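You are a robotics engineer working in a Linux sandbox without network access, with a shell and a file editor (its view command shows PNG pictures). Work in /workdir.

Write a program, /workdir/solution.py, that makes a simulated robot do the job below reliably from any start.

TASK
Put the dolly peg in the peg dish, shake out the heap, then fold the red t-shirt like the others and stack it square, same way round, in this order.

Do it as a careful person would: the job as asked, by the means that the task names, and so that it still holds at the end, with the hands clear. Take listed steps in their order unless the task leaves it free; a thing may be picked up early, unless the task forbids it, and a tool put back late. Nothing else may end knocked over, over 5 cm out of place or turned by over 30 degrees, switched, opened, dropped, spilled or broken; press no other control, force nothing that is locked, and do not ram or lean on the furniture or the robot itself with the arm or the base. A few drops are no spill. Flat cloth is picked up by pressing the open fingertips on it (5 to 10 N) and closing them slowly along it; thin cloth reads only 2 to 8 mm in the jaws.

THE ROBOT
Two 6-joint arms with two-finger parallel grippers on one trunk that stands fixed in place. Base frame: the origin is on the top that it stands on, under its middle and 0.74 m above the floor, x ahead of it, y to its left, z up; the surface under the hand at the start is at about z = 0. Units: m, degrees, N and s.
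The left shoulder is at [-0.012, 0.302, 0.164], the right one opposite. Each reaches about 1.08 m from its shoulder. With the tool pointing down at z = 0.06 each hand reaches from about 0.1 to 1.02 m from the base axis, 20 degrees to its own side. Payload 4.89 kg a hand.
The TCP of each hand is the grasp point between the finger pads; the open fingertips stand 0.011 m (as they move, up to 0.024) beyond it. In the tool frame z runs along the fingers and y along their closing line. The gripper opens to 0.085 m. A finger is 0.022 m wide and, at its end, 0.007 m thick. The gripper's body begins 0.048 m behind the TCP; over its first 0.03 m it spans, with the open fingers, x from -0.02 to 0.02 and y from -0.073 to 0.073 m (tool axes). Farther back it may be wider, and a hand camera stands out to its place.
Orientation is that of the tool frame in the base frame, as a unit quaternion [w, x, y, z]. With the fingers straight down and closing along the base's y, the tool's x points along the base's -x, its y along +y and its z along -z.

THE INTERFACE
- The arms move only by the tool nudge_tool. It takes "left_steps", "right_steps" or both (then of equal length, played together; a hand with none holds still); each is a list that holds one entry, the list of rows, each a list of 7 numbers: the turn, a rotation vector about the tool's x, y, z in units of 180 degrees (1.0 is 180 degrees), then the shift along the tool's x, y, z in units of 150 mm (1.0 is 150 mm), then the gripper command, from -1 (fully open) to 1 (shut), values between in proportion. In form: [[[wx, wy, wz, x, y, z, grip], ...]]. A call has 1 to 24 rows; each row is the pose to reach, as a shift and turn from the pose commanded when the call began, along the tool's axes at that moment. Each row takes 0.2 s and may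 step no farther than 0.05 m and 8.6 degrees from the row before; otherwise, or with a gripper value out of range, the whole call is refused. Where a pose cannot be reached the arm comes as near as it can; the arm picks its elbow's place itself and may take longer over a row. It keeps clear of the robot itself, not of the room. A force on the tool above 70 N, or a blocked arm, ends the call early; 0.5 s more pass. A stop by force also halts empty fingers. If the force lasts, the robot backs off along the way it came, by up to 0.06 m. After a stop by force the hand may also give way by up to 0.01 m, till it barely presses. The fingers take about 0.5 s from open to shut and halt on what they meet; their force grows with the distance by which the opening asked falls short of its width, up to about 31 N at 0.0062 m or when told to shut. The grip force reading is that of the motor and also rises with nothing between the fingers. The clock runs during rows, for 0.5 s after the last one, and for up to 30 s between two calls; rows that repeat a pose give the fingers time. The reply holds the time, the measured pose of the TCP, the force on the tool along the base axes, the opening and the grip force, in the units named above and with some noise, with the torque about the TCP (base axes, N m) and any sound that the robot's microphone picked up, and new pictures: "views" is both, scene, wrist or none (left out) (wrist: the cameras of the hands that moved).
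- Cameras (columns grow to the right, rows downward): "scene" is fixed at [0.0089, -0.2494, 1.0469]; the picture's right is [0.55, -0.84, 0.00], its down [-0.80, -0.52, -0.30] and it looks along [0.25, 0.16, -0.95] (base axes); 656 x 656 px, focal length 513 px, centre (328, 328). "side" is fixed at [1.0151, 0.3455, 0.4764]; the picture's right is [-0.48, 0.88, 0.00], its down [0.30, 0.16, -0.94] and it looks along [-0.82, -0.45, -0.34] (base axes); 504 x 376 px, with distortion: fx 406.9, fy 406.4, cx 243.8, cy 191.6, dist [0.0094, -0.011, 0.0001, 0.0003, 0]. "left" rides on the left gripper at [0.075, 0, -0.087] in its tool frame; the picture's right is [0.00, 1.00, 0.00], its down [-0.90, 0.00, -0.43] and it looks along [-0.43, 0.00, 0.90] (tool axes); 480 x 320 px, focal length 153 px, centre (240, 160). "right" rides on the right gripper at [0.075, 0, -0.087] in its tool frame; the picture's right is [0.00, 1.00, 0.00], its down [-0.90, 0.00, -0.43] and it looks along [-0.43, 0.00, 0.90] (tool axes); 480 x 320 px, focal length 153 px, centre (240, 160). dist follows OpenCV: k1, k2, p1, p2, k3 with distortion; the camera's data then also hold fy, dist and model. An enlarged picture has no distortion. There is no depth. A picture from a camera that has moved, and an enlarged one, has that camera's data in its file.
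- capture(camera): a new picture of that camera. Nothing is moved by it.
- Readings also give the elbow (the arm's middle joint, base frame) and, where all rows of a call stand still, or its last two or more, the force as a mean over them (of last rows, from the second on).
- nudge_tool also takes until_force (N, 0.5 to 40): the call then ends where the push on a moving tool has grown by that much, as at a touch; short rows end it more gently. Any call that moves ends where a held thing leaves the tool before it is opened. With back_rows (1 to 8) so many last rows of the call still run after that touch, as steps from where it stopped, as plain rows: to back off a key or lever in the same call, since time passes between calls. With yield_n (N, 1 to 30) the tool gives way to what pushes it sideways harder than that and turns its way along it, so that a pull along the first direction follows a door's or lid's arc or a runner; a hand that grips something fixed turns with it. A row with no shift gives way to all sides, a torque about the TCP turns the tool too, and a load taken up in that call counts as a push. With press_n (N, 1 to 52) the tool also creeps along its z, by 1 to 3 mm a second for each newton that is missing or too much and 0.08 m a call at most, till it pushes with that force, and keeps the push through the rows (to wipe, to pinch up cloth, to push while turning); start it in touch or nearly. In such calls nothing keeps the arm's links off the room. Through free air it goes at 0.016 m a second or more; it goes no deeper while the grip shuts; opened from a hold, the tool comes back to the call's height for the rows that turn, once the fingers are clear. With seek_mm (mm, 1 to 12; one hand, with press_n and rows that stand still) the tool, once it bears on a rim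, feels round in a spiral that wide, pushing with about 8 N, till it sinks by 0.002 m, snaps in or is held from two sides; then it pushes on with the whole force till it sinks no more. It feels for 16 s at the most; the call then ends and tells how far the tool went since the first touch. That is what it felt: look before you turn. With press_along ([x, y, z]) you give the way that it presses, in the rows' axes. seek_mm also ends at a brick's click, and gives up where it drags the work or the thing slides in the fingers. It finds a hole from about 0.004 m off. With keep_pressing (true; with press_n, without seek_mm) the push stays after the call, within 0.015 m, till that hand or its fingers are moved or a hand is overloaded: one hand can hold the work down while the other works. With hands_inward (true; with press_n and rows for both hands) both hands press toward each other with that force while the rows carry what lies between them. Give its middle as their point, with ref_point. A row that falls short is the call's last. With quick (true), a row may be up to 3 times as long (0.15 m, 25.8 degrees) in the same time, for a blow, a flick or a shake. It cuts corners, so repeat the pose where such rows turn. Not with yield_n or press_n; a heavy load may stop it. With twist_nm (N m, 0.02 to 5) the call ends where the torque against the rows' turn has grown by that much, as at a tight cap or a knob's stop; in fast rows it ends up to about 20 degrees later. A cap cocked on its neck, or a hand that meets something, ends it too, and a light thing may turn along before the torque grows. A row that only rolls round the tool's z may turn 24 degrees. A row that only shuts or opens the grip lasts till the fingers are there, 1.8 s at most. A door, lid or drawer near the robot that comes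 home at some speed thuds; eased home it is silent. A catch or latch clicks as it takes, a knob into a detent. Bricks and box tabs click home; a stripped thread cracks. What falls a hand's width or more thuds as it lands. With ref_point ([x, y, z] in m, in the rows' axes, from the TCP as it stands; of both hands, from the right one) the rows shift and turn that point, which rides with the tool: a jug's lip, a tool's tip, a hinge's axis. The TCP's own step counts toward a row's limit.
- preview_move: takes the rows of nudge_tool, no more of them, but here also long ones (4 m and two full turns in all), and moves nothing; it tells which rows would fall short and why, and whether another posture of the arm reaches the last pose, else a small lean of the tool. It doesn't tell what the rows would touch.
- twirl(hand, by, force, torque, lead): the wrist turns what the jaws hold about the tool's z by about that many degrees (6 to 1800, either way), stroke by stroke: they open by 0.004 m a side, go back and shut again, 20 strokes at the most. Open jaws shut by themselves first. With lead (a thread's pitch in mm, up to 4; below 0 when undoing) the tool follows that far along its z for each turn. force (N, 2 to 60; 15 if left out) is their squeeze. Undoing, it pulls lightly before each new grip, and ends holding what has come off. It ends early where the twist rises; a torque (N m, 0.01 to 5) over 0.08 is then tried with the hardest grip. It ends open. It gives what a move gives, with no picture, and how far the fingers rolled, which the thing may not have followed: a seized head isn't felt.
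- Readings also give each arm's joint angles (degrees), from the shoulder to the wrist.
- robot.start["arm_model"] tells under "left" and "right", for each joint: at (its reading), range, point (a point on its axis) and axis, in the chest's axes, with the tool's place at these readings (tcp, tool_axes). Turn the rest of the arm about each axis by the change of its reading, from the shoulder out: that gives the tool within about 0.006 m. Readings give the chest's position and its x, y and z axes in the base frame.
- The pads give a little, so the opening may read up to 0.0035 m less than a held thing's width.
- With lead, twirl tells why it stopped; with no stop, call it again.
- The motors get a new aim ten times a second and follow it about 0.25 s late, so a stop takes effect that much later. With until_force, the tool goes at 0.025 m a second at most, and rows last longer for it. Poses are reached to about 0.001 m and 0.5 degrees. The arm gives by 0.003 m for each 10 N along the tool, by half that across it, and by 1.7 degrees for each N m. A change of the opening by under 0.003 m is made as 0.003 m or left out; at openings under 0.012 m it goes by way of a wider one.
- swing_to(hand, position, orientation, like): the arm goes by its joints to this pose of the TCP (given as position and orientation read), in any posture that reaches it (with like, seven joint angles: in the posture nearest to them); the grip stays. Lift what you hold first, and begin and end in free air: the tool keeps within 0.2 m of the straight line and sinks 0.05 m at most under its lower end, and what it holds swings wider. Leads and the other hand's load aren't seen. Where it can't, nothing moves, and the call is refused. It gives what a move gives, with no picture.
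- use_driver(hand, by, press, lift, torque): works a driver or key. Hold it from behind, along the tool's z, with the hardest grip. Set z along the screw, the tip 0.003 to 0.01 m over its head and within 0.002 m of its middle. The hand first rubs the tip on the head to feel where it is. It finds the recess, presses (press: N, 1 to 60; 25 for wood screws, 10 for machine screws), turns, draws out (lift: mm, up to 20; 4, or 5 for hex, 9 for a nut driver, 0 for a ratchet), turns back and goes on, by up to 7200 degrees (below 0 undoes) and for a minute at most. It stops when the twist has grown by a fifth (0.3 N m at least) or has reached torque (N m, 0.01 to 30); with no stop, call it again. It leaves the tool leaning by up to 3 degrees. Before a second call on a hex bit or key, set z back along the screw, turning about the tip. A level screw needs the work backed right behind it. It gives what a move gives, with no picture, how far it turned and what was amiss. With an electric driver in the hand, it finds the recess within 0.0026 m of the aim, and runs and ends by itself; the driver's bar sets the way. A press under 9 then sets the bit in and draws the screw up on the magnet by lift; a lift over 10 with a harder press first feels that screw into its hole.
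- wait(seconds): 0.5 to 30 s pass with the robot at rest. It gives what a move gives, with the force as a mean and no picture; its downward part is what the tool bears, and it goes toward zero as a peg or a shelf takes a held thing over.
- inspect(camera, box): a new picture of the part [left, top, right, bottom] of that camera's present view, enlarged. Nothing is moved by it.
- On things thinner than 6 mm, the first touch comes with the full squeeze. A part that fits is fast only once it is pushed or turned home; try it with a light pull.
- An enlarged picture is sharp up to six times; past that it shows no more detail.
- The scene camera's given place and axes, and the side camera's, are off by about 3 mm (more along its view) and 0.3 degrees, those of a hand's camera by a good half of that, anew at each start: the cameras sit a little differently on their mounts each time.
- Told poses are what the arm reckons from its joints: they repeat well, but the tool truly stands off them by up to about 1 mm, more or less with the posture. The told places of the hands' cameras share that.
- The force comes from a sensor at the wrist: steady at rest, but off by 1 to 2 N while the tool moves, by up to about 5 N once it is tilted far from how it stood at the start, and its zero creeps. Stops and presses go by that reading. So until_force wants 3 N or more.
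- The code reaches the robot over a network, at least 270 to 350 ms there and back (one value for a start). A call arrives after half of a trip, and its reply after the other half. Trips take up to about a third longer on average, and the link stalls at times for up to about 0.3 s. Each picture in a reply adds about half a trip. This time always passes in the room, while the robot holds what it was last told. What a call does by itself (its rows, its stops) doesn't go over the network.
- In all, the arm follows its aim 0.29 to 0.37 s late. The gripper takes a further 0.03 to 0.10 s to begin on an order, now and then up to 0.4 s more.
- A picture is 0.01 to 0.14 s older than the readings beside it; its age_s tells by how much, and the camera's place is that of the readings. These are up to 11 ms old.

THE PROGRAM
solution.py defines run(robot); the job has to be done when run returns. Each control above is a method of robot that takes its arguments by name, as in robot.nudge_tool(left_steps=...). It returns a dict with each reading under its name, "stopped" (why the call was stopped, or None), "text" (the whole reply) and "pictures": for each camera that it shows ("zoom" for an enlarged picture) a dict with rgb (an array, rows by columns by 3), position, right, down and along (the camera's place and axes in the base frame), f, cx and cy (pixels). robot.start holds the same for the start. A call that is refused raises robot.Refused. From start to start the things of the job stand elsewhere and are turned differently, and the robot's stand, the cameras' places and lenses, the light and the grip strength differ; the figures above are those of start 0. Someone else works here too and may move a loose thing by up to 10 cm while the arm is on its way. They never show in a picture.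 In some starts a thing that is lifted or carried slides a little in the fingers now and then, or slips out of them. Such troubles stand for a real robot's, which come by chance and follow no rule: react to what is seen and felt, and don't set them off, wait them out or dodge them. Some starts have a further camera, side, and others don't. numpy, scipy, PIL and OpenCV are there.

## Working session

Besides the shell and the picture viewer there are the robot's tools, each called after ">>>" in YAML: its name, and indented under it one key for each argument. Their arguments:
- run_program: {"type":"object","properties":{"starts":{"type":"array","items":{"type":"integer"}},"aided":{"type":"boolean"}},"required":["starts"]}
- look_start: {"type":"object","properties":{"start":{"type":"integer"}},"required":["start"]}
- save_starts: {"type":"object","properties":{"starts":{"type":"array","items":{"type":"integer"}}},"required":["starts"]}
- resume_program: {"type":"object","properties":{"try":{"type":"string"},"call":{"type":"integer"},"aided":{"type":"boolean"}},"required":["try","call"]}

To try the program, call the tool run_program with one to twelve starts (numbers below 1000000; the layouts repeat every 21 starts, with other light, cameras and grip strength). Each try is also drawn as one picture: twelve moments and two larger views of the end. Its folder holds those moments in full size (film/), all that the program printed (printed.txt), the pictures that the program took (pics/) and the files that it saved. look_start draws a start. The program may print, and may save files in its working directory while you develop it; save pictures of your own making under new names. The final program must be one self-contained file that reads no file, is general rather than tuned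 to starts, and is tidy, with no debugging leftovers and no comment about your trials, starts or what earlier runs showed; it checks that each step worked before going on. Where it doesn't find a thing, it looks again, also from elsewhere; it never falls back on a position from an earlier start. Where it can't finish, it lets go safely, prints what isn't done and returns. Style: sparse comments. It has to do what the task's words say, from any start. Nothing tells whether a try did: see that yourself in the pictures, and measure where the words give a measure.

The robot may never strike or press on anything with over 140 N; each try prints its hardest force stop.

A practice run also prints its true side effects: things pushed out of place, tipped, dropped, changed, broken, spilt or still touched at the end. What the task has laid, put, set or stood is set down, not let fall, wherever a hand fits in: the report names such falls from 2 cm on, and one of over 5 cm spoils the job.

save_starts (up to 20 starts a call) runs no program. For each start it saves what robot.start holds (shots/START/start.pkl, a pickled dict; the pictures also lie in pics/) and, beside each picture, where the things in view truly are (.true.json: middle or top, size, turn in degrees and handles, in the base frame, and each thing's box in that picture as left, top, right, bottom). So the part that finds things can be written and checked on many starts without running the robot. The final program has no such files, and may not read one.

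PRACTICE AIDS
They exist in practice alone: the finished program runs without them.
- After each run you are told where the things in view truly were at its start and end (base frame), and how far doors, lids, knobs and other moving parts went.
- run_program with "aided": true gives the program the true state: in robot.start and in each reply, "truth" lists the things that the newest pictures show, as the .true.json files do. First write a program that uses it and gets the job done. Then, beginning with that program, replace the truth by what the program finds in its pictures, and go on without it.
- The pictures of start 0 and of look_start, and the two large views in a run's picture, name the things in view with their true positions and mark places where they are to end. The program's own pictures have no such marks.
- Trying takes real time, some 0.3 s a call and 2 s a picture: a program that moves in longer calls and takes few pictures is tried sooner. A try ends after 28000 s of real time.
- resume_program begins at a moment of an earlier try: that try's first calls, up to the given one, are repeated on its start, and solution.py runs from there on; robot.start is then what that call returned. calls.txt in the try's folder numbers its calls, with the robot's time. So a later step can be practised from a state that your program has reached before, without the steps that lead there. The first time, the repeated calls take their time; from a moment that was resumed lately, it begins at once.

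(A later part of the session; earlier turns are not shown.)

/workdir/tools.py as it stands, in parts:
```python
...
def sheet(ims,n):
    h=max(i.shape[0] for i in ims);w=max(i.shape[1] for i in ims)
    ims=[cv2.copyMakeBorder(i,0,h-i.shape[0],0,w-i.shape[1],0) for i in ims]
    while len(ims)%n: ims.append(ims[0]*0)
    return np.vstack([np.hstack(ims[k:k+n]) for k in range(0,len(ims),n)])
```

View /workdir/v/a.png

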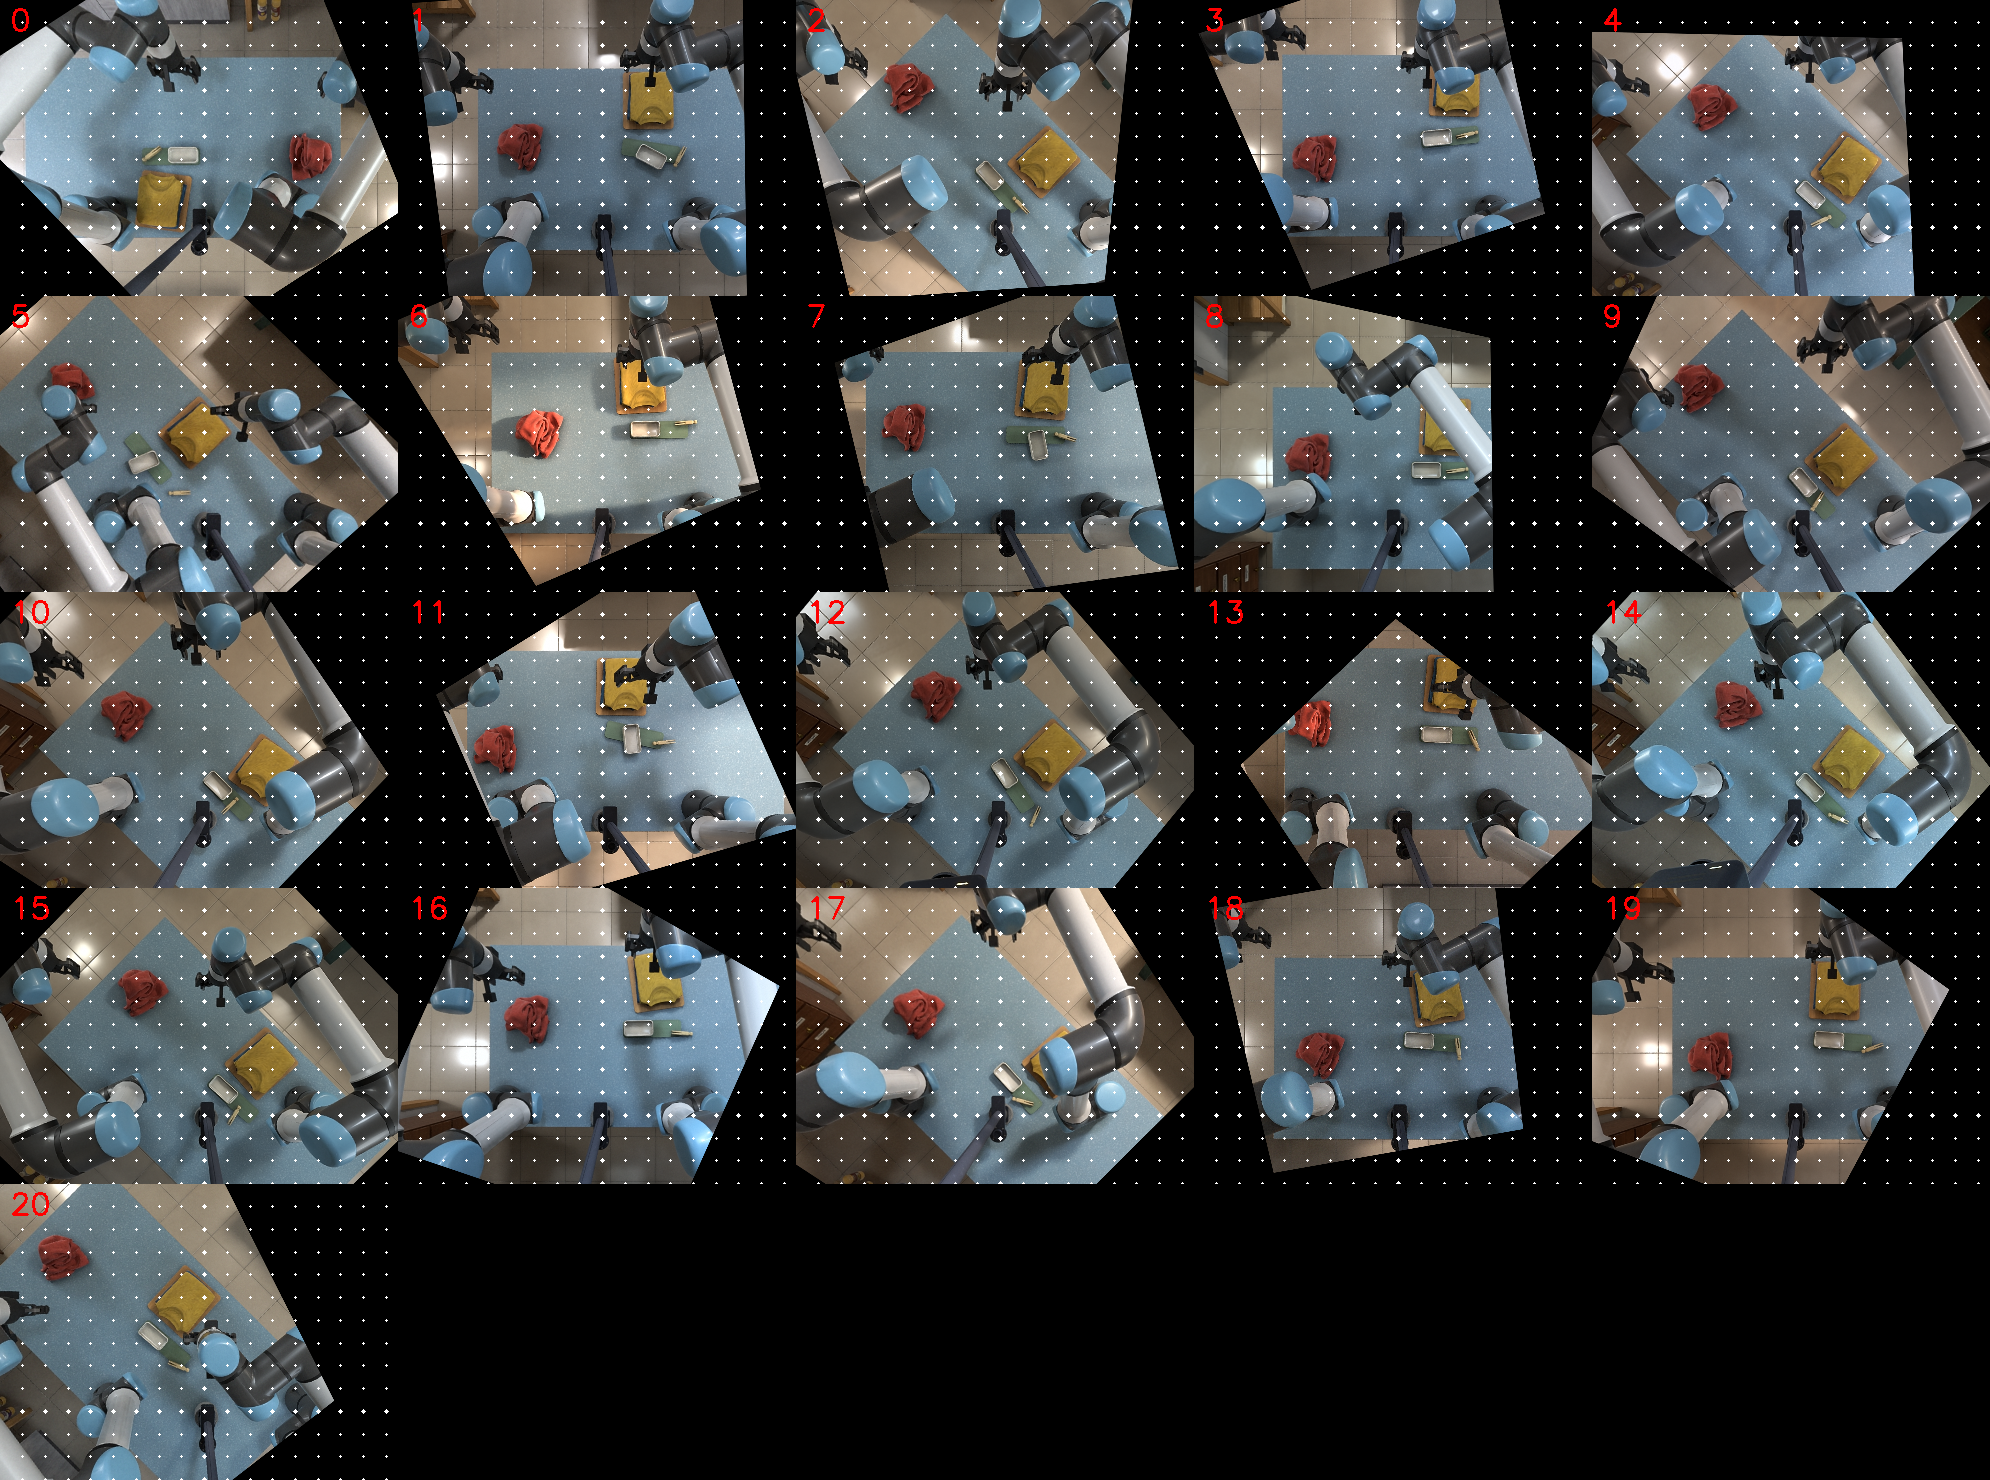

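```bash
cd /workdir; mkdir -p src; cat > src/motion0.py <<'E'
import time
import cv2
import numpy as np
from scipy.spatial.transform import Rotation as Rot

HANDS = ("left", "right")
OPEN, SHUT = -1.0, 1.0
DOWN = Rot.from_matrix([[-1, 0, 0], [0, 1, 0], [0, 0, -1]])


def pointing_down(yaw=0.0):
    return Rot.from_euler("z", yaw, degrees=True) * DOWN


def grip_for(opening):
    return float(np.clip(1 - 2 * opening / 0.085, -1, 1))


class Arms:
    def __init__(self, robot):
        self.robot = robot
        self.now = dict(robot.start)
        self.grip = {h: OPEN if self.now[h + "_opening"] > 0.02 else SHUT for h in HANDS}

    def note(self, reply):
        self.now.update({k: v for k, v in reply.items() if k != "pictures"})
        return reply

    def pos(self, h):
        return np.array(self.now[h + "_position"], float)

    def rot(self, h):
        w, x, y, z = self.now[h + "_orientation"]
        return Rot.from_quat([x, y, z, w])

    def force(self, h):
        return np.array(self.now[h + "_wrist_force"], float)

    def opening(self, h):
        return self.now[h + "_opening"]

    def rows(self, h, poses):
        p0, back = self.pos(h), self.rot(h).inv()
        return [[[*((back * r).as_rotvec() / np.pi).tolist(), *(back.apply(p - p0) / 0.15).tolist(), float(g)] for p, r, g in poses]]

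    def play(self, tracks, **options):
        n = len(next(iter(tracks.values())))
        for k in range(0, n, 24):
            steps = {h + "_steps": self.rows(h, t[k:k + 24]) for h, t in tracks.items()}
            reply = self.note(self.robot.nudge_tool(**steps, **options))
            for h, t in tracks.items():
                self.grip[h] = t[k:k + 24][-1][2]
            if reply["stopped"]:
                print('STOP', reply['stopped'])
                break
        return reply

    def go(self, goals, step=0.045, turn=8.0, hold=0, **options):
        """goals: hand -> list of (position, rotation or None, grip or None)"""
        last = {h: (self.pos(h), self.rot(h), self.grip[h]) for h in goals}
        tracks = {h: [] for h in goals}
        for k in range(len(next(iter(goals.values())))):
            leg = {}
            for h, way in goals.items():
                p, r, g = (*way[k], None, None)[:3]
                leg[h] = (last[h][0] if p is None else np.array(p, float), last[h][1] if r is None else r, last[h][2] if g is None else g)
            n = max(1, *(int(np.ceil(max(np.linalg.norm(leg[h][0] - last[h][0]) / step, np.degrees((last[h][1].inv() * leg[h][1]).magnitude()) / turn))) for h in goals))
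            for h in goals:
                (p0, r0, g0), (p1, r1, g1) = last[h], leg[h]
                v = (r0.inv() * r1).as_rotvec()
                tracks[h] += [(p0 + (p1 - p0) * s, r0 * Rot.from_rotvec(v * s), g0 + (g1 - g0) * s) for s in np.arange(1, n + 1) / n]
            last = leg
        for h in goals:
            tracks[h] += [tracks[h][-1]] * hold
        return self.play(tracks, **options)
E
cat > src/e1.py <<'E'

def run(robot):
    a = Arms(robot)
    t0 = time.time()
    def log(s):
        print(s, 'real %.1f' % (time.time() - t0), 'sim', a.now['time_s'], [(a.pos(h), a.force(h), a.opening(h)) for h in HANDS])
    T = {t['name']: t for t in robot.start['truth'] if 'centre' in t}
    print(robot.start['truth'])
    c = np.array(T['red t-shirt']['centre'])
    a.go({'left': [([0.35, 0.7, 0.35],)], 'right': [([0.35, -0.7, 0.35],)]})
    log('park')
    robot.capture(camera='scene')
    robot.inspect(camera='scene', box=[390, 150, 530, 290])
    robot.inspect(camera='scene', box=[120, 230, 260, 370])
    robot.inspect(camera='scene', box=[400, 260, 540, 400])
    log('pics')
    a.go({'left': [([c[0], c[1], 0.2],), ([c[0], c[1], 0.04],)]})
    log('down')
    a.go({'left': [(None, None, SHUT)]}, hold=4)
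    log('shut')
    r = a.go({'left': [([c[0], c[1], 0.3],), ([0.4, 0.15, 0.6],)]}, hold=3, views='both')
    log('up')
    print(r['text'])
    robot.capture(camera='side')
    a.go({'right': [([0.4, -0.2, 0.35], Rot.from_euler('x', 65, degrees=True) * pointing_down(90))]}, views='wrist')
    log('look')
    robot.inspect(camera='right', box=[140, 20, 340, 300])
E
cat src/motion0.py src/e1.py > solution.py
```

```text
(no output)
```

>>> run_program:
  starts: [1]
  aided: true

```text
start 1: the program ran to its end; ended at 23 s after 11 calls; force stops 0; side effects: child tee is still touched; picture: runs/003_start1/film.png
truly, at the start (base frame, m): dolly peg middle [0.31, -0.331, 0.016], turned -28.0 degrees; peg dish top [0.308, -0.205, 0.012], turned 62.0 degrees; red t-shirt middle [0.359, 0.355, 0.032], its own corners (two of the hem, then the upper outer ends) [[0.377, 0.361, 0.021], [0.358, 0.369, 0.001], [0.331, 0.298, 0.001], [0.349, 0.462, 0.007]], the middle of its top edge [0.297, 0.367, 0.001], 20% lying open; folded yellow t-shirt middle [0.555, -0.202, 0.039], turned 91.0 degrees; folded blue t-shirt middle [0.556, -0.194, 0.018], turned 89.0 degrees; linen board middle [0.556, -0.197, 0.004], turned 90.0 degrees; peg board middle [0.337, -0.208, 0.004], turned 81.0 degrees; peg dish middle [0.308, -0.205, 0.02], turned 62.0 degrees
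truly, at the end (base frame, m): dolly peg middle [0.31, -0.331, 0.016], turned -28.0 degrees; peg dish top [0.308, -0.205, 0.012], turned 62.0 degrees; red t-shirt middle [0.401, 0.143, 0.536], its own corners (two of the hem, then the upper outer ends) [[0.425, 0.145, 0.564], [0.459, 0.153, 0.387], [0.352, 0.096, 0.42], [0.387, 0.181, 0.476]], the middle of its top edge [0.319, 0.141, 0.536], 14% lying open; folded yellow t-shirt middle [0.555, -0.202, 0.039], turned 91.0 degrees; peg dish middle [0.308, -0.205, 0.02], turned 62.0 degrees; peg board middle [0.337, -0.208, 0.004], turned 81.0 degrees; folded blue t-shirt middle [0.556, -0.194, 0.018], turned 89.0 degrees; linen board middle [0.556, -0.197, 0.004], turned 90.0 degrees
e': [0.189, 0.229, 0.021], 'yaw': 91.0, 'tilt': 0, 'foot_top_z': [0.029, 0.05]}, {'name': 'folded blue t-shirt', 'centre': [0.556, -0.194, 0.018], 'size': [0.189, 0.229, 0.021], 'yaw': 89.0, 'tilt': 0, 'foot_top_z': [0.006, 0.03]}, {'name': 'linen board', 'centre': [0.556, -0.197, 0.004], 'size': [0.216, 0.246, 0.008], 'yaw': 90.0, 'tilt': 0, 'foot_top_z': [0.0, 0.008]}, {'name': 'peg board', 'centre': [0.337, -0.208, 0.004], 'size': [0.251, 0.072, 0.008], 'yaw': 81.0, 'tilt': 0, 'foot_top_z': [0.0, 0.008]}, {'name': 'peg dish', 'centre': [0.308, -0.205, 0.02], 'size': [0.125, 0.066, 0.024], 'yaw': 62.0, 'tilt': 0, 'foot_top_z': [0.008, 0.032]}]
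park real 2.5 sim 3.6 [(array([0.349 , 0.7005, 0.35  ]), array([ 0.1, -0.3,  0.8]), 0.0853), (array([ 0.3497, -0.7006,  0.3498]), array([ 0.3,  0.3, -0.3]), 0.0853)]
pics real 6.3 sim 3.6 [(array([0.349 , 0.7005, 0.35  ]), array([ 0.1, -0.3,  0.8]), 0.0853), (array([ 0.3497, -0.7006,  0.3498]), array([ 0.3,  0.3, -0.3]), 0.0853)]
down real 12.5 sim 9.5 [(array([0.3589, 0.3547, 0.0394]), array([-0.1, -0.3,  2.3]), 0.0853), (array([ 0.3501, -0.7004,  0.3497]), array([ 0.1,  0.3, -0.4]), 0.0853)]
shut real 37.9 sim 13.1 [(array([0.3598, 0.3557, 0.0419]), array([0.6, 1.8, 6.4]), 0.0127), (array([ 0.35  , -0.7004,  0.3497]), array([ 0.3,  0.4, -0.5]), 0.0853)]
up real 71.6 sim 17.7 [(array([0.4017, 0.1494, 0.5966]), array([-0.3,  0.4, -0.3]), 0.012), (array([ 0.35  , -0.7005,  0.3497]), array([ 0. ,  0.4, -0.3]), 0.0853)]
time_s: 17.7
left_position: [0.4017, 0.1494, 0.5966]
left_orientation: [-0.001, -0.001, 1.0, 0.0]
left_wrist_force: [-0.3, 0.4, -0.3]
left_mean force: [-0.67, -0.24, 0.44]
left_moment: [-0.1, -0.02, 0.0]
left_opening: 0.012
left_grasp_force: 27.7
left_joint angles: [20.5, 1.8, 0.0, 48.6, 50.3, 90.0, 20.5]
left_elbow: [0.0701, 0.4091, 0.589]
right_position: [0.35, -0.7005, 0.3497]
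right_orientation: [0.0, 0.0, 1.0, 0.0]
right_wrist_force: [0.0, 0.4, -0.3]
right_mean force: [0.03, 0.56, -0.27]
right_moment: [-0.04, 0.03, -0.03]
right_opening: 0.0853
right_grasp_force: 0.0
right_joint angles: [-63.4, -15.2, 0.0, 102.5, 87.4, 90.0, -63.4]
right_elbow: [0.017, -0.317, 0.5739]
left joints allow a turn about the tool's z of: [190.0, -150.0]
chest position: [-0.0001, 0.0002, 0.164]
chest axes: [[1.0, 0.0, 0.0], [0.0, 1.0, 0.0], [0.0, 0.0, 1.0]]
look real 104.5 sim 22.4 [(array([0.4015, 0.1495, 0.5966]), array([-0.3,  0.1, -0.4]), 0.012), (array([ 0.3997, -0.199 ,  0.35  ]), array([ 0.4, -0.3,  0.7]), 0.0853)]
```

```bash
cd /workdir; ls -R runs/003_start1 | head -60; cat runs/003_start1/calls.txt
```

```text
runs/003_start1:
calls.txt
film
film.png
pics
printed.txt
solution.py

runs/003_start1/film:
00_0s.png
01_0s.png
02_4s.png
03_4s.png
04_9s.png
05_9s.png
06_18s.png
07_18s.png
08_23s.png
09_23s.png
10_23s.png
11_23s.png

runs/003_start1/pics:
000_left.json
000_left.png
000_right.json
000_right.png
000_scene.json
000_scene.png
000_side.json
000_side.png
002_scene.json
002_scene.png
003_zoom.json
003_zoom.png
004_zoom.json
004_zoom.png
005_zoom.json
005_zoom.png
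009_left.json
009_left.png
009_scene.json
009_scene.png
010_side.json
010_side.png
011_right.json
011_right.png
012_zoom.json
012_zoom.png
1 3.6 s nudge_tool
2 4.0 s capture
3 4.5 s inspect
4 5.1 s inspect
5 5.6 s inspect
6 9.5 s nudge_tool
7 13.1 s nudge_tool
8 17.7 s nudge_tool
9 18.4 s capture
10 22.4 s nudge_tool
11 23.0 s inspect
```

View /workdir/runs/003_start1/film.png

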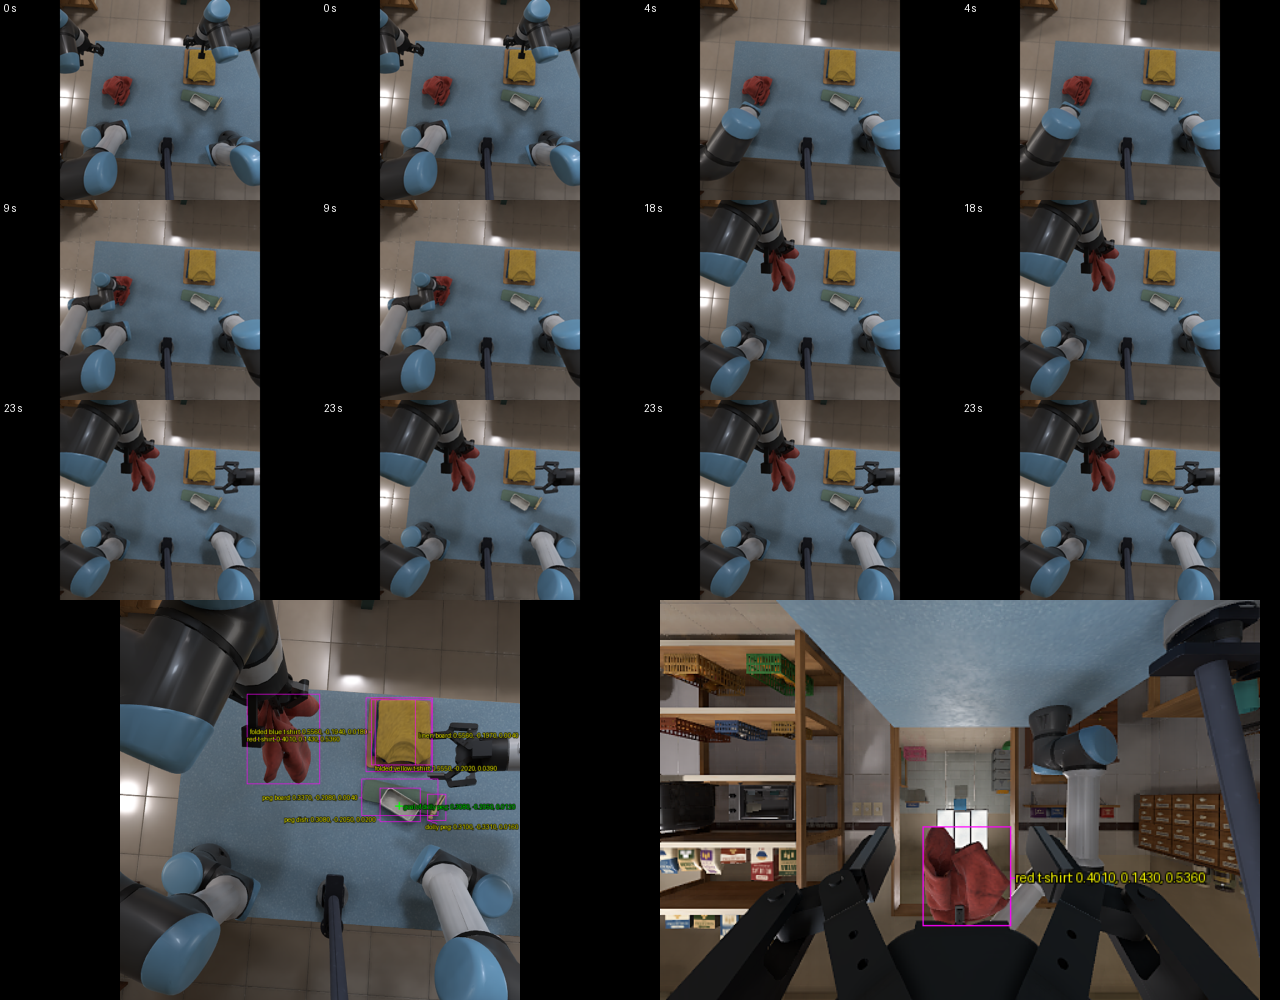

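```bash
cd /workdir; python3 -c "
from tools import *
ims=[cv2.imread(f'runs/003_start1/pics/{n}.png') for n in ['003_zoom','004_zoom','005_zoom','009_left','010_side','012_zoom']]
print([i.shape for i in ims])
cv2.imwrite('v/a.png',sheet(ims,3))
"; cat runs/003_start1/pics/003_zoom.json runs/003_start1/pics/012_zoom.json
```

```text
[(656, 656, 3), (656, 656, 3), (656, 656, 3), (320, 480, 3), (376, 504, 3), (320, 480, 3)]
{"position": [0.2097, 0.0558, 1.0988], "right": [0.0696, -0.9976, 0.0], "down": [-0.9935, -0.0693, -0.0902], "along": [0.0899, 0.0063, -0.9959], "f": 2464.4, "cx": -290.5, "cy": 834.1, "age_s": 0.034}{"position": [0.3992, -0.3097, 0.3184], "right": [-1.0, 0.0039, 0.0005], "down": [0.0004, -0.0086, 1.0], "along": [0.0039, 1.0, 0.0086], "f": 175.1, "cx": 240.0, "cy": 160.0, "age_s": 0.043}
```

View /workdir/v/a.png

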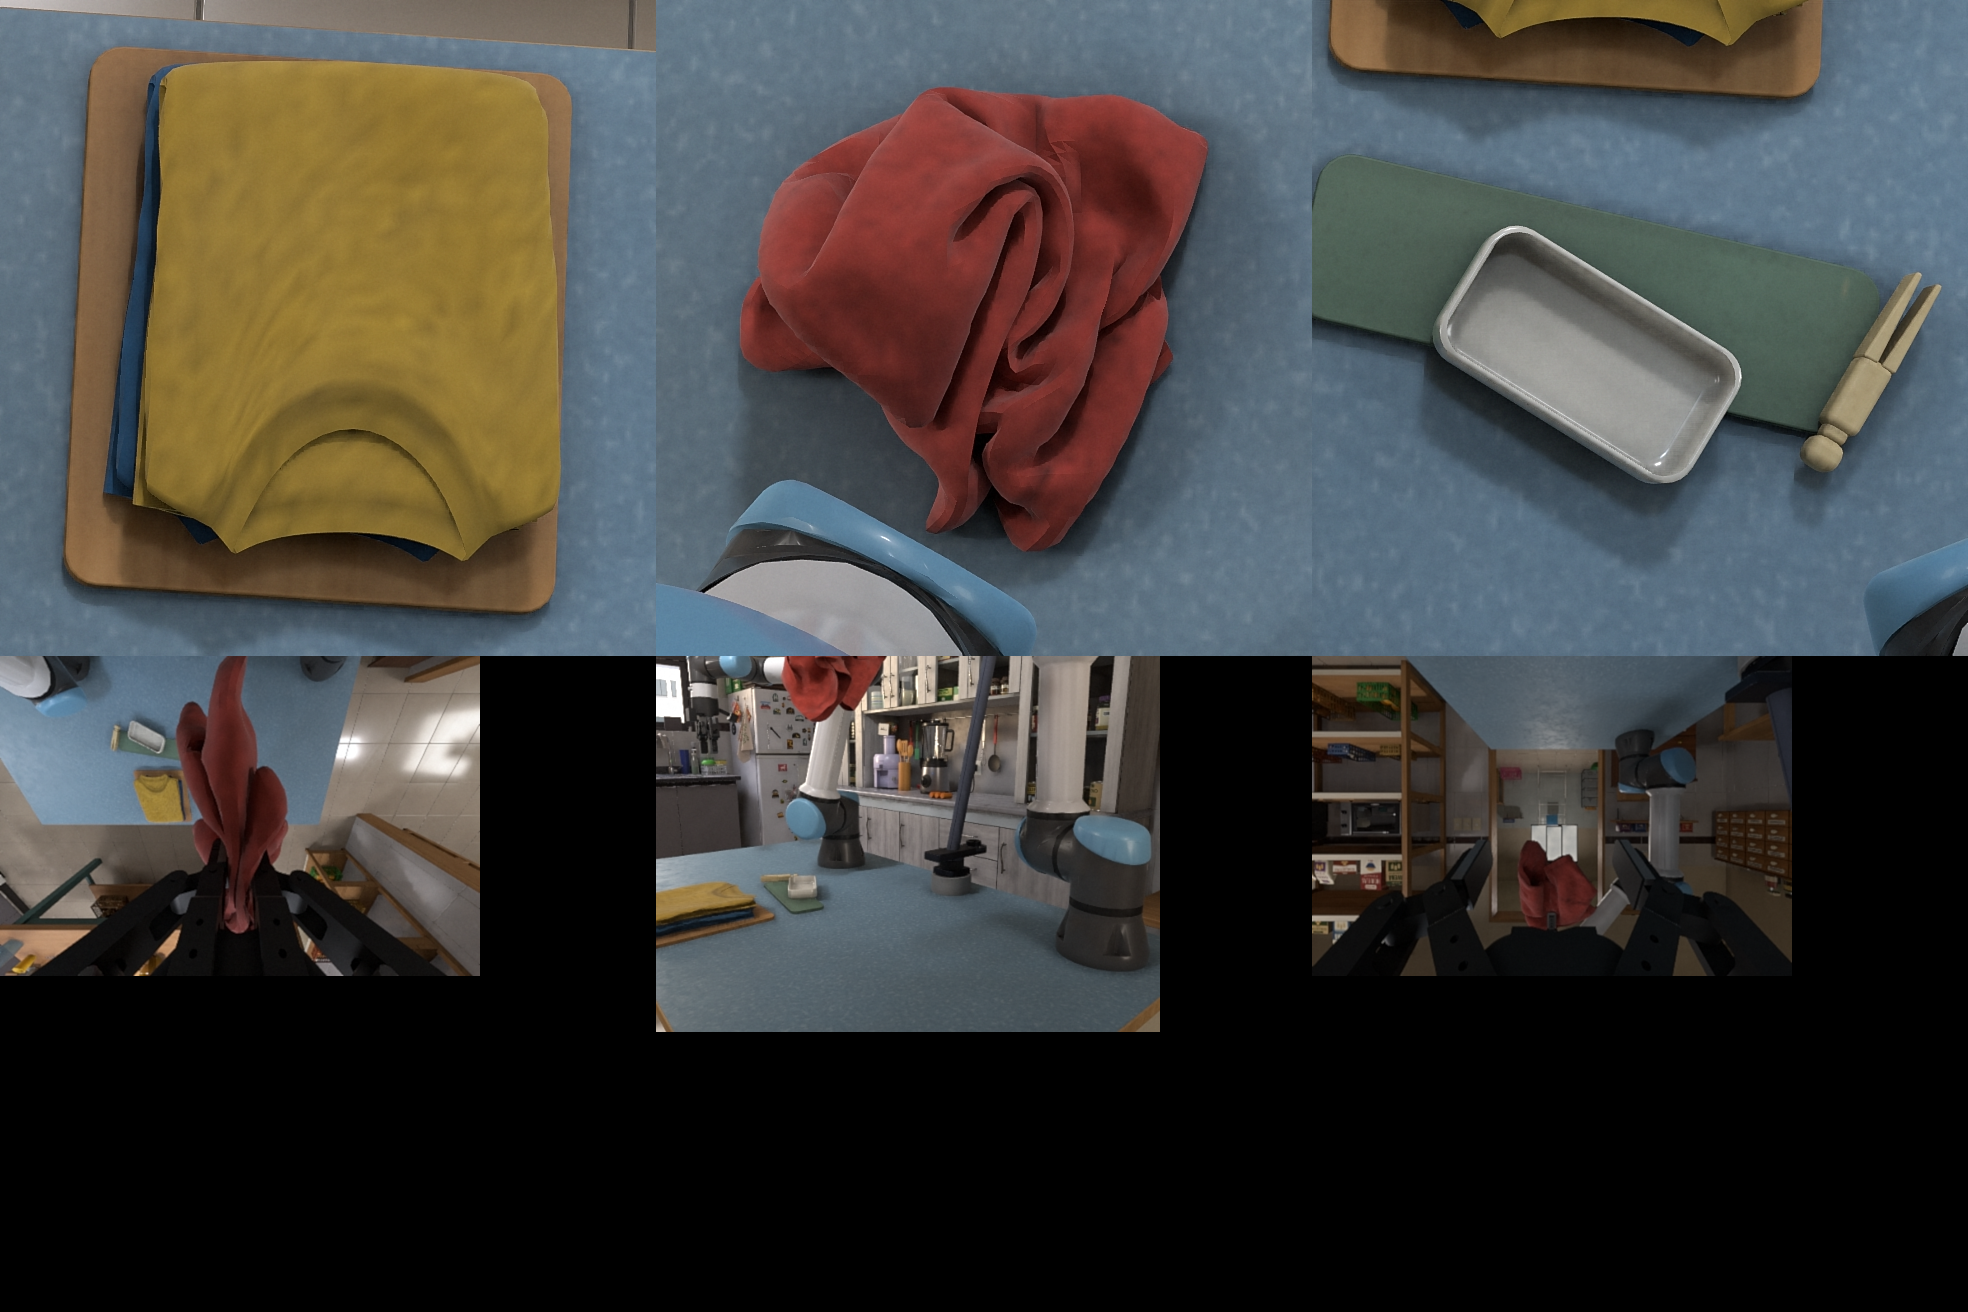

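```bash
cd /workdir; cat > src/util0.py <<'E'

def tip_reach(opening):
    return 0.024 - (0.057 - np.sqrt(0.057 ** 2 - max(opening / 2 - 0.005, 0) ** 2))

def project(c, P):
    d = np.asarray(P, float) - c['position']
    z = d @ c['along']
    return np.stack([c['cx'] + c['f'] * (d @ c['right']) / z, c['cy'] + c['f'] * (d @ c['down']) / z], -1)

def on_plane(c, uv, z=0.0):
    uv = np.asarray(uv, float)
    d = np.asarray(c['along']) + (uv[..., :1] + .5 - c['cx']) / c['f'] * np.asarray(c['right']) + (uv[..., 1:] + .5 - c['cy']) / c['f'] * np.asarray(c['down'])
    return c['position'] + d * (z - c['position'][2]) / d[..., 2:]

def red(rgb):
    x = cv2.GaussianBlur(rgb, (0, 0), 0.8).astype(np.float32) + 4
    r, g, b = x[..., 0], x[..., 1], x[..., 2]
    m = (r > 1.55 * g) & (r > 1.45 * b) & ((g - b) < 0.2 * (r - b))
    n, lab, st, _ = cv2.connectedComponentsWithStats(m.astype(np.uint8))
    return lab == 1 + np.argmax(st[1:, 4]) if n > 1 else m

def unit(v):
    return np.asarray(v, float) / np.linalg.norm(v)

def yaw_closing(d, near=0.0):
    y = np.degrees(np.arctan2(d[1], d[0])) - 90
    return (y - near + 90) % 180 - 90 + near

class Exp:
    def __init__(s, robot):
        s.robot = robot; s.a = Arms(robot); s.t0 = time.time()
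    def log(s, t):
        a = s.a
        sh = [x for x in a.now.get('truth', []) if x['name'] == 'red t-shirt']
        print(t, 'real %.0f' % (time.time() - s.t0), 'sim', a.now['time_s'], *[(a.pos(h).round(3).tolist(), a.force(h).tolist(), a.opening(h)) for h in HANDS])
        if sh: print('     ', sh[0]['own_corners'], sh[0]['neck'], sh[0]['lies_open'], sh[0]['top_z'])
    def T(s):
        return {t['name']: t for t in s.a.now['truth'] if 'centre' in t}
    def pts(s, pic):
        v, u = np.nonzero(red(pic['rgb']))
        return on_plane(pic, np.c_[u, v], 0.005)[:, :2]
    def pinch(s, spec, opening=0.04, press=0.001):
        a = s.a
        z = tip_reach(opening)
        a.go({h: [([*p, 0.1], pointing_down(y), grip_for(opening)), ([*p, z + 0.02],), ([*p, z + 0.004],)] for h, (p, y) in spec.items()})
        s.log('above')
        tr = {h: [(np.array([*p, tip_reach(o) - press]), pointing_down(y), grip_for(o)) for o in [opening, opening, *np.linspace(opening, 0, 5)[1:], 0]] for h, (p, y) in spec.items()}
        a.play(tr)
        s.log('pinched')
E
cat > src/e2.py <<'E'

def run(robot):
    e = Exp(robot); a = e.a
    T = e.T()
    c = np.array(T['red t-shirt']['centre'])[:2]
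    nk = unit(np.array(T['red t-shirt']['neck'])[:2] - c)
    kind = {0.359: 0, 0.295: 1, 0.394: 2, 0.421: 3}[c[0]]
    r = a.go({'left': [([0.5, 0.65, 0.3],)], 'right': [([0.4, -0.45, 0.3],)]}, views='scene')
    P = e.pts(r['pictures']['scene'])
    ang = np.radians([25, 145, -95, 0][kind])
    d = np.array([[np.cos(ang), -np.sin(ang)], [np.sin(ang), np.cos(ang)]]) @ nk
    tip = P[np.argmax(P @ d)]
    if kind == 3:
        a.go({'left': [([*c, 0.2], None, grip_for(0.04)), ([*c, 0.085],), (None, None, SHUT)]}, hold=3, step=0.045)
    else:
        e.pinch({'left': (tip - d * 0.018, yaw_closing([-d[1], d[0]]))})
    r = a.go({'left': [(a.pos('left') + [0, 0, 0.15],), ([0.42, 0.15, 0.6],)]}, views='both')
    e.log('up')
    robot.capture(camera='side')
    p, q = a.pos('left'), a.rot('left')
    a.play({'left': [(p + [0, 0, dz], q, SHUT) for dz in [-.1, 0, -.1, 0, -.1, 0, 0]]}, quick=True, views='scene')
    e.log('shaken')
    robot.capture(camera='side')
    r = a.go({'left': [([0.42, 0.1, 0.42],), ([0.42, 0.55, 0.2],)], 'right': [([0.4, -0.3, 0.3],), ([0.4, -0.15, 0.3],)]}, views='both')
    e.log('dragged')
    P = e.pts(r['pictures']['right'])
    P = P[P[:, 1] < 0.35]
    tip = P[np.argmin(P[:, 1])]
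    near = P[np.linalg.norm(P - tip, axis=1) < 0.04]
    d = unit(tip - near.mean(0))
    e.pinch({'right': (tip - d * 0.018, yaw_closing([-d[1], d[0]], 20))})
    a.go({'right': [(a.pos('right') + [0, 0, 0.1],)], 'left': [(None, None, OPEN)]})
    a.go({'right': [([0.45, 0.15, 0.62],)], 'left': [([0.45, 0.62, 0.3],)]}, views='both')
    e.log('up2')
    robot.capture(camera='side')
    r = a.go({'right': [([0.42, 0.3, 0.5],), ([0.42, -0.1, 0.2],)], 'left': [([0.45, 0.7, 0.3], pointing_down(0)), ([0.42, 0.55, 0.3],)]}, views='both')
    e.log('dragged2')
    P = e.pts(r['pictures']['left'])
    P = P[P[:, 1] > 0.1]
    tip = P[np.argmax(P[:, 1])]
    near = P[np.linalg.norm(P - tip, axis=1) < 0.04]
    d = unit(tip - near.mean(0))
    e.pinch({'left': (tip - d * 0.018, yaw_closing([-d[1], d[0]], -20))})
    a.go({'left': [([0.42, 0.42, 0.42],)], 'right': [([0.42, -0.02, 0.42],)]}, views='both')
    e.log('both up')
    a.go({'left': [([0.42, 0.56, 0.42],)], 'right': [([0.42, -0.14, 0.42],)]}, until_force=4, views='both')
    e.log('stretched')
    robot.capture(camera='side')
    w = np.linalg.norm(a.pos('left') - a.pos('right')) / 2 - 0.005
    a.go({h: [([0.62, 0.24 + s * w, 0.35],), ([0.3, 0.24 + s * w, 0.04],), (None, None, grip_for(0.05)), (None,), ([0.3, 0.24 + s * w, 0.15],)] for h, s in (('left', 1), ('right', -1))})
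    a.go({'left': [([0.5, 0.7, 0.3],)], 'right': [([0.4, -0.45, 0.3],)]}, views='scene')
    e.log('laid')
E
cat src/motion0.py src/util0.py src/e2.py > solution.py
```

```text
(no output)
```

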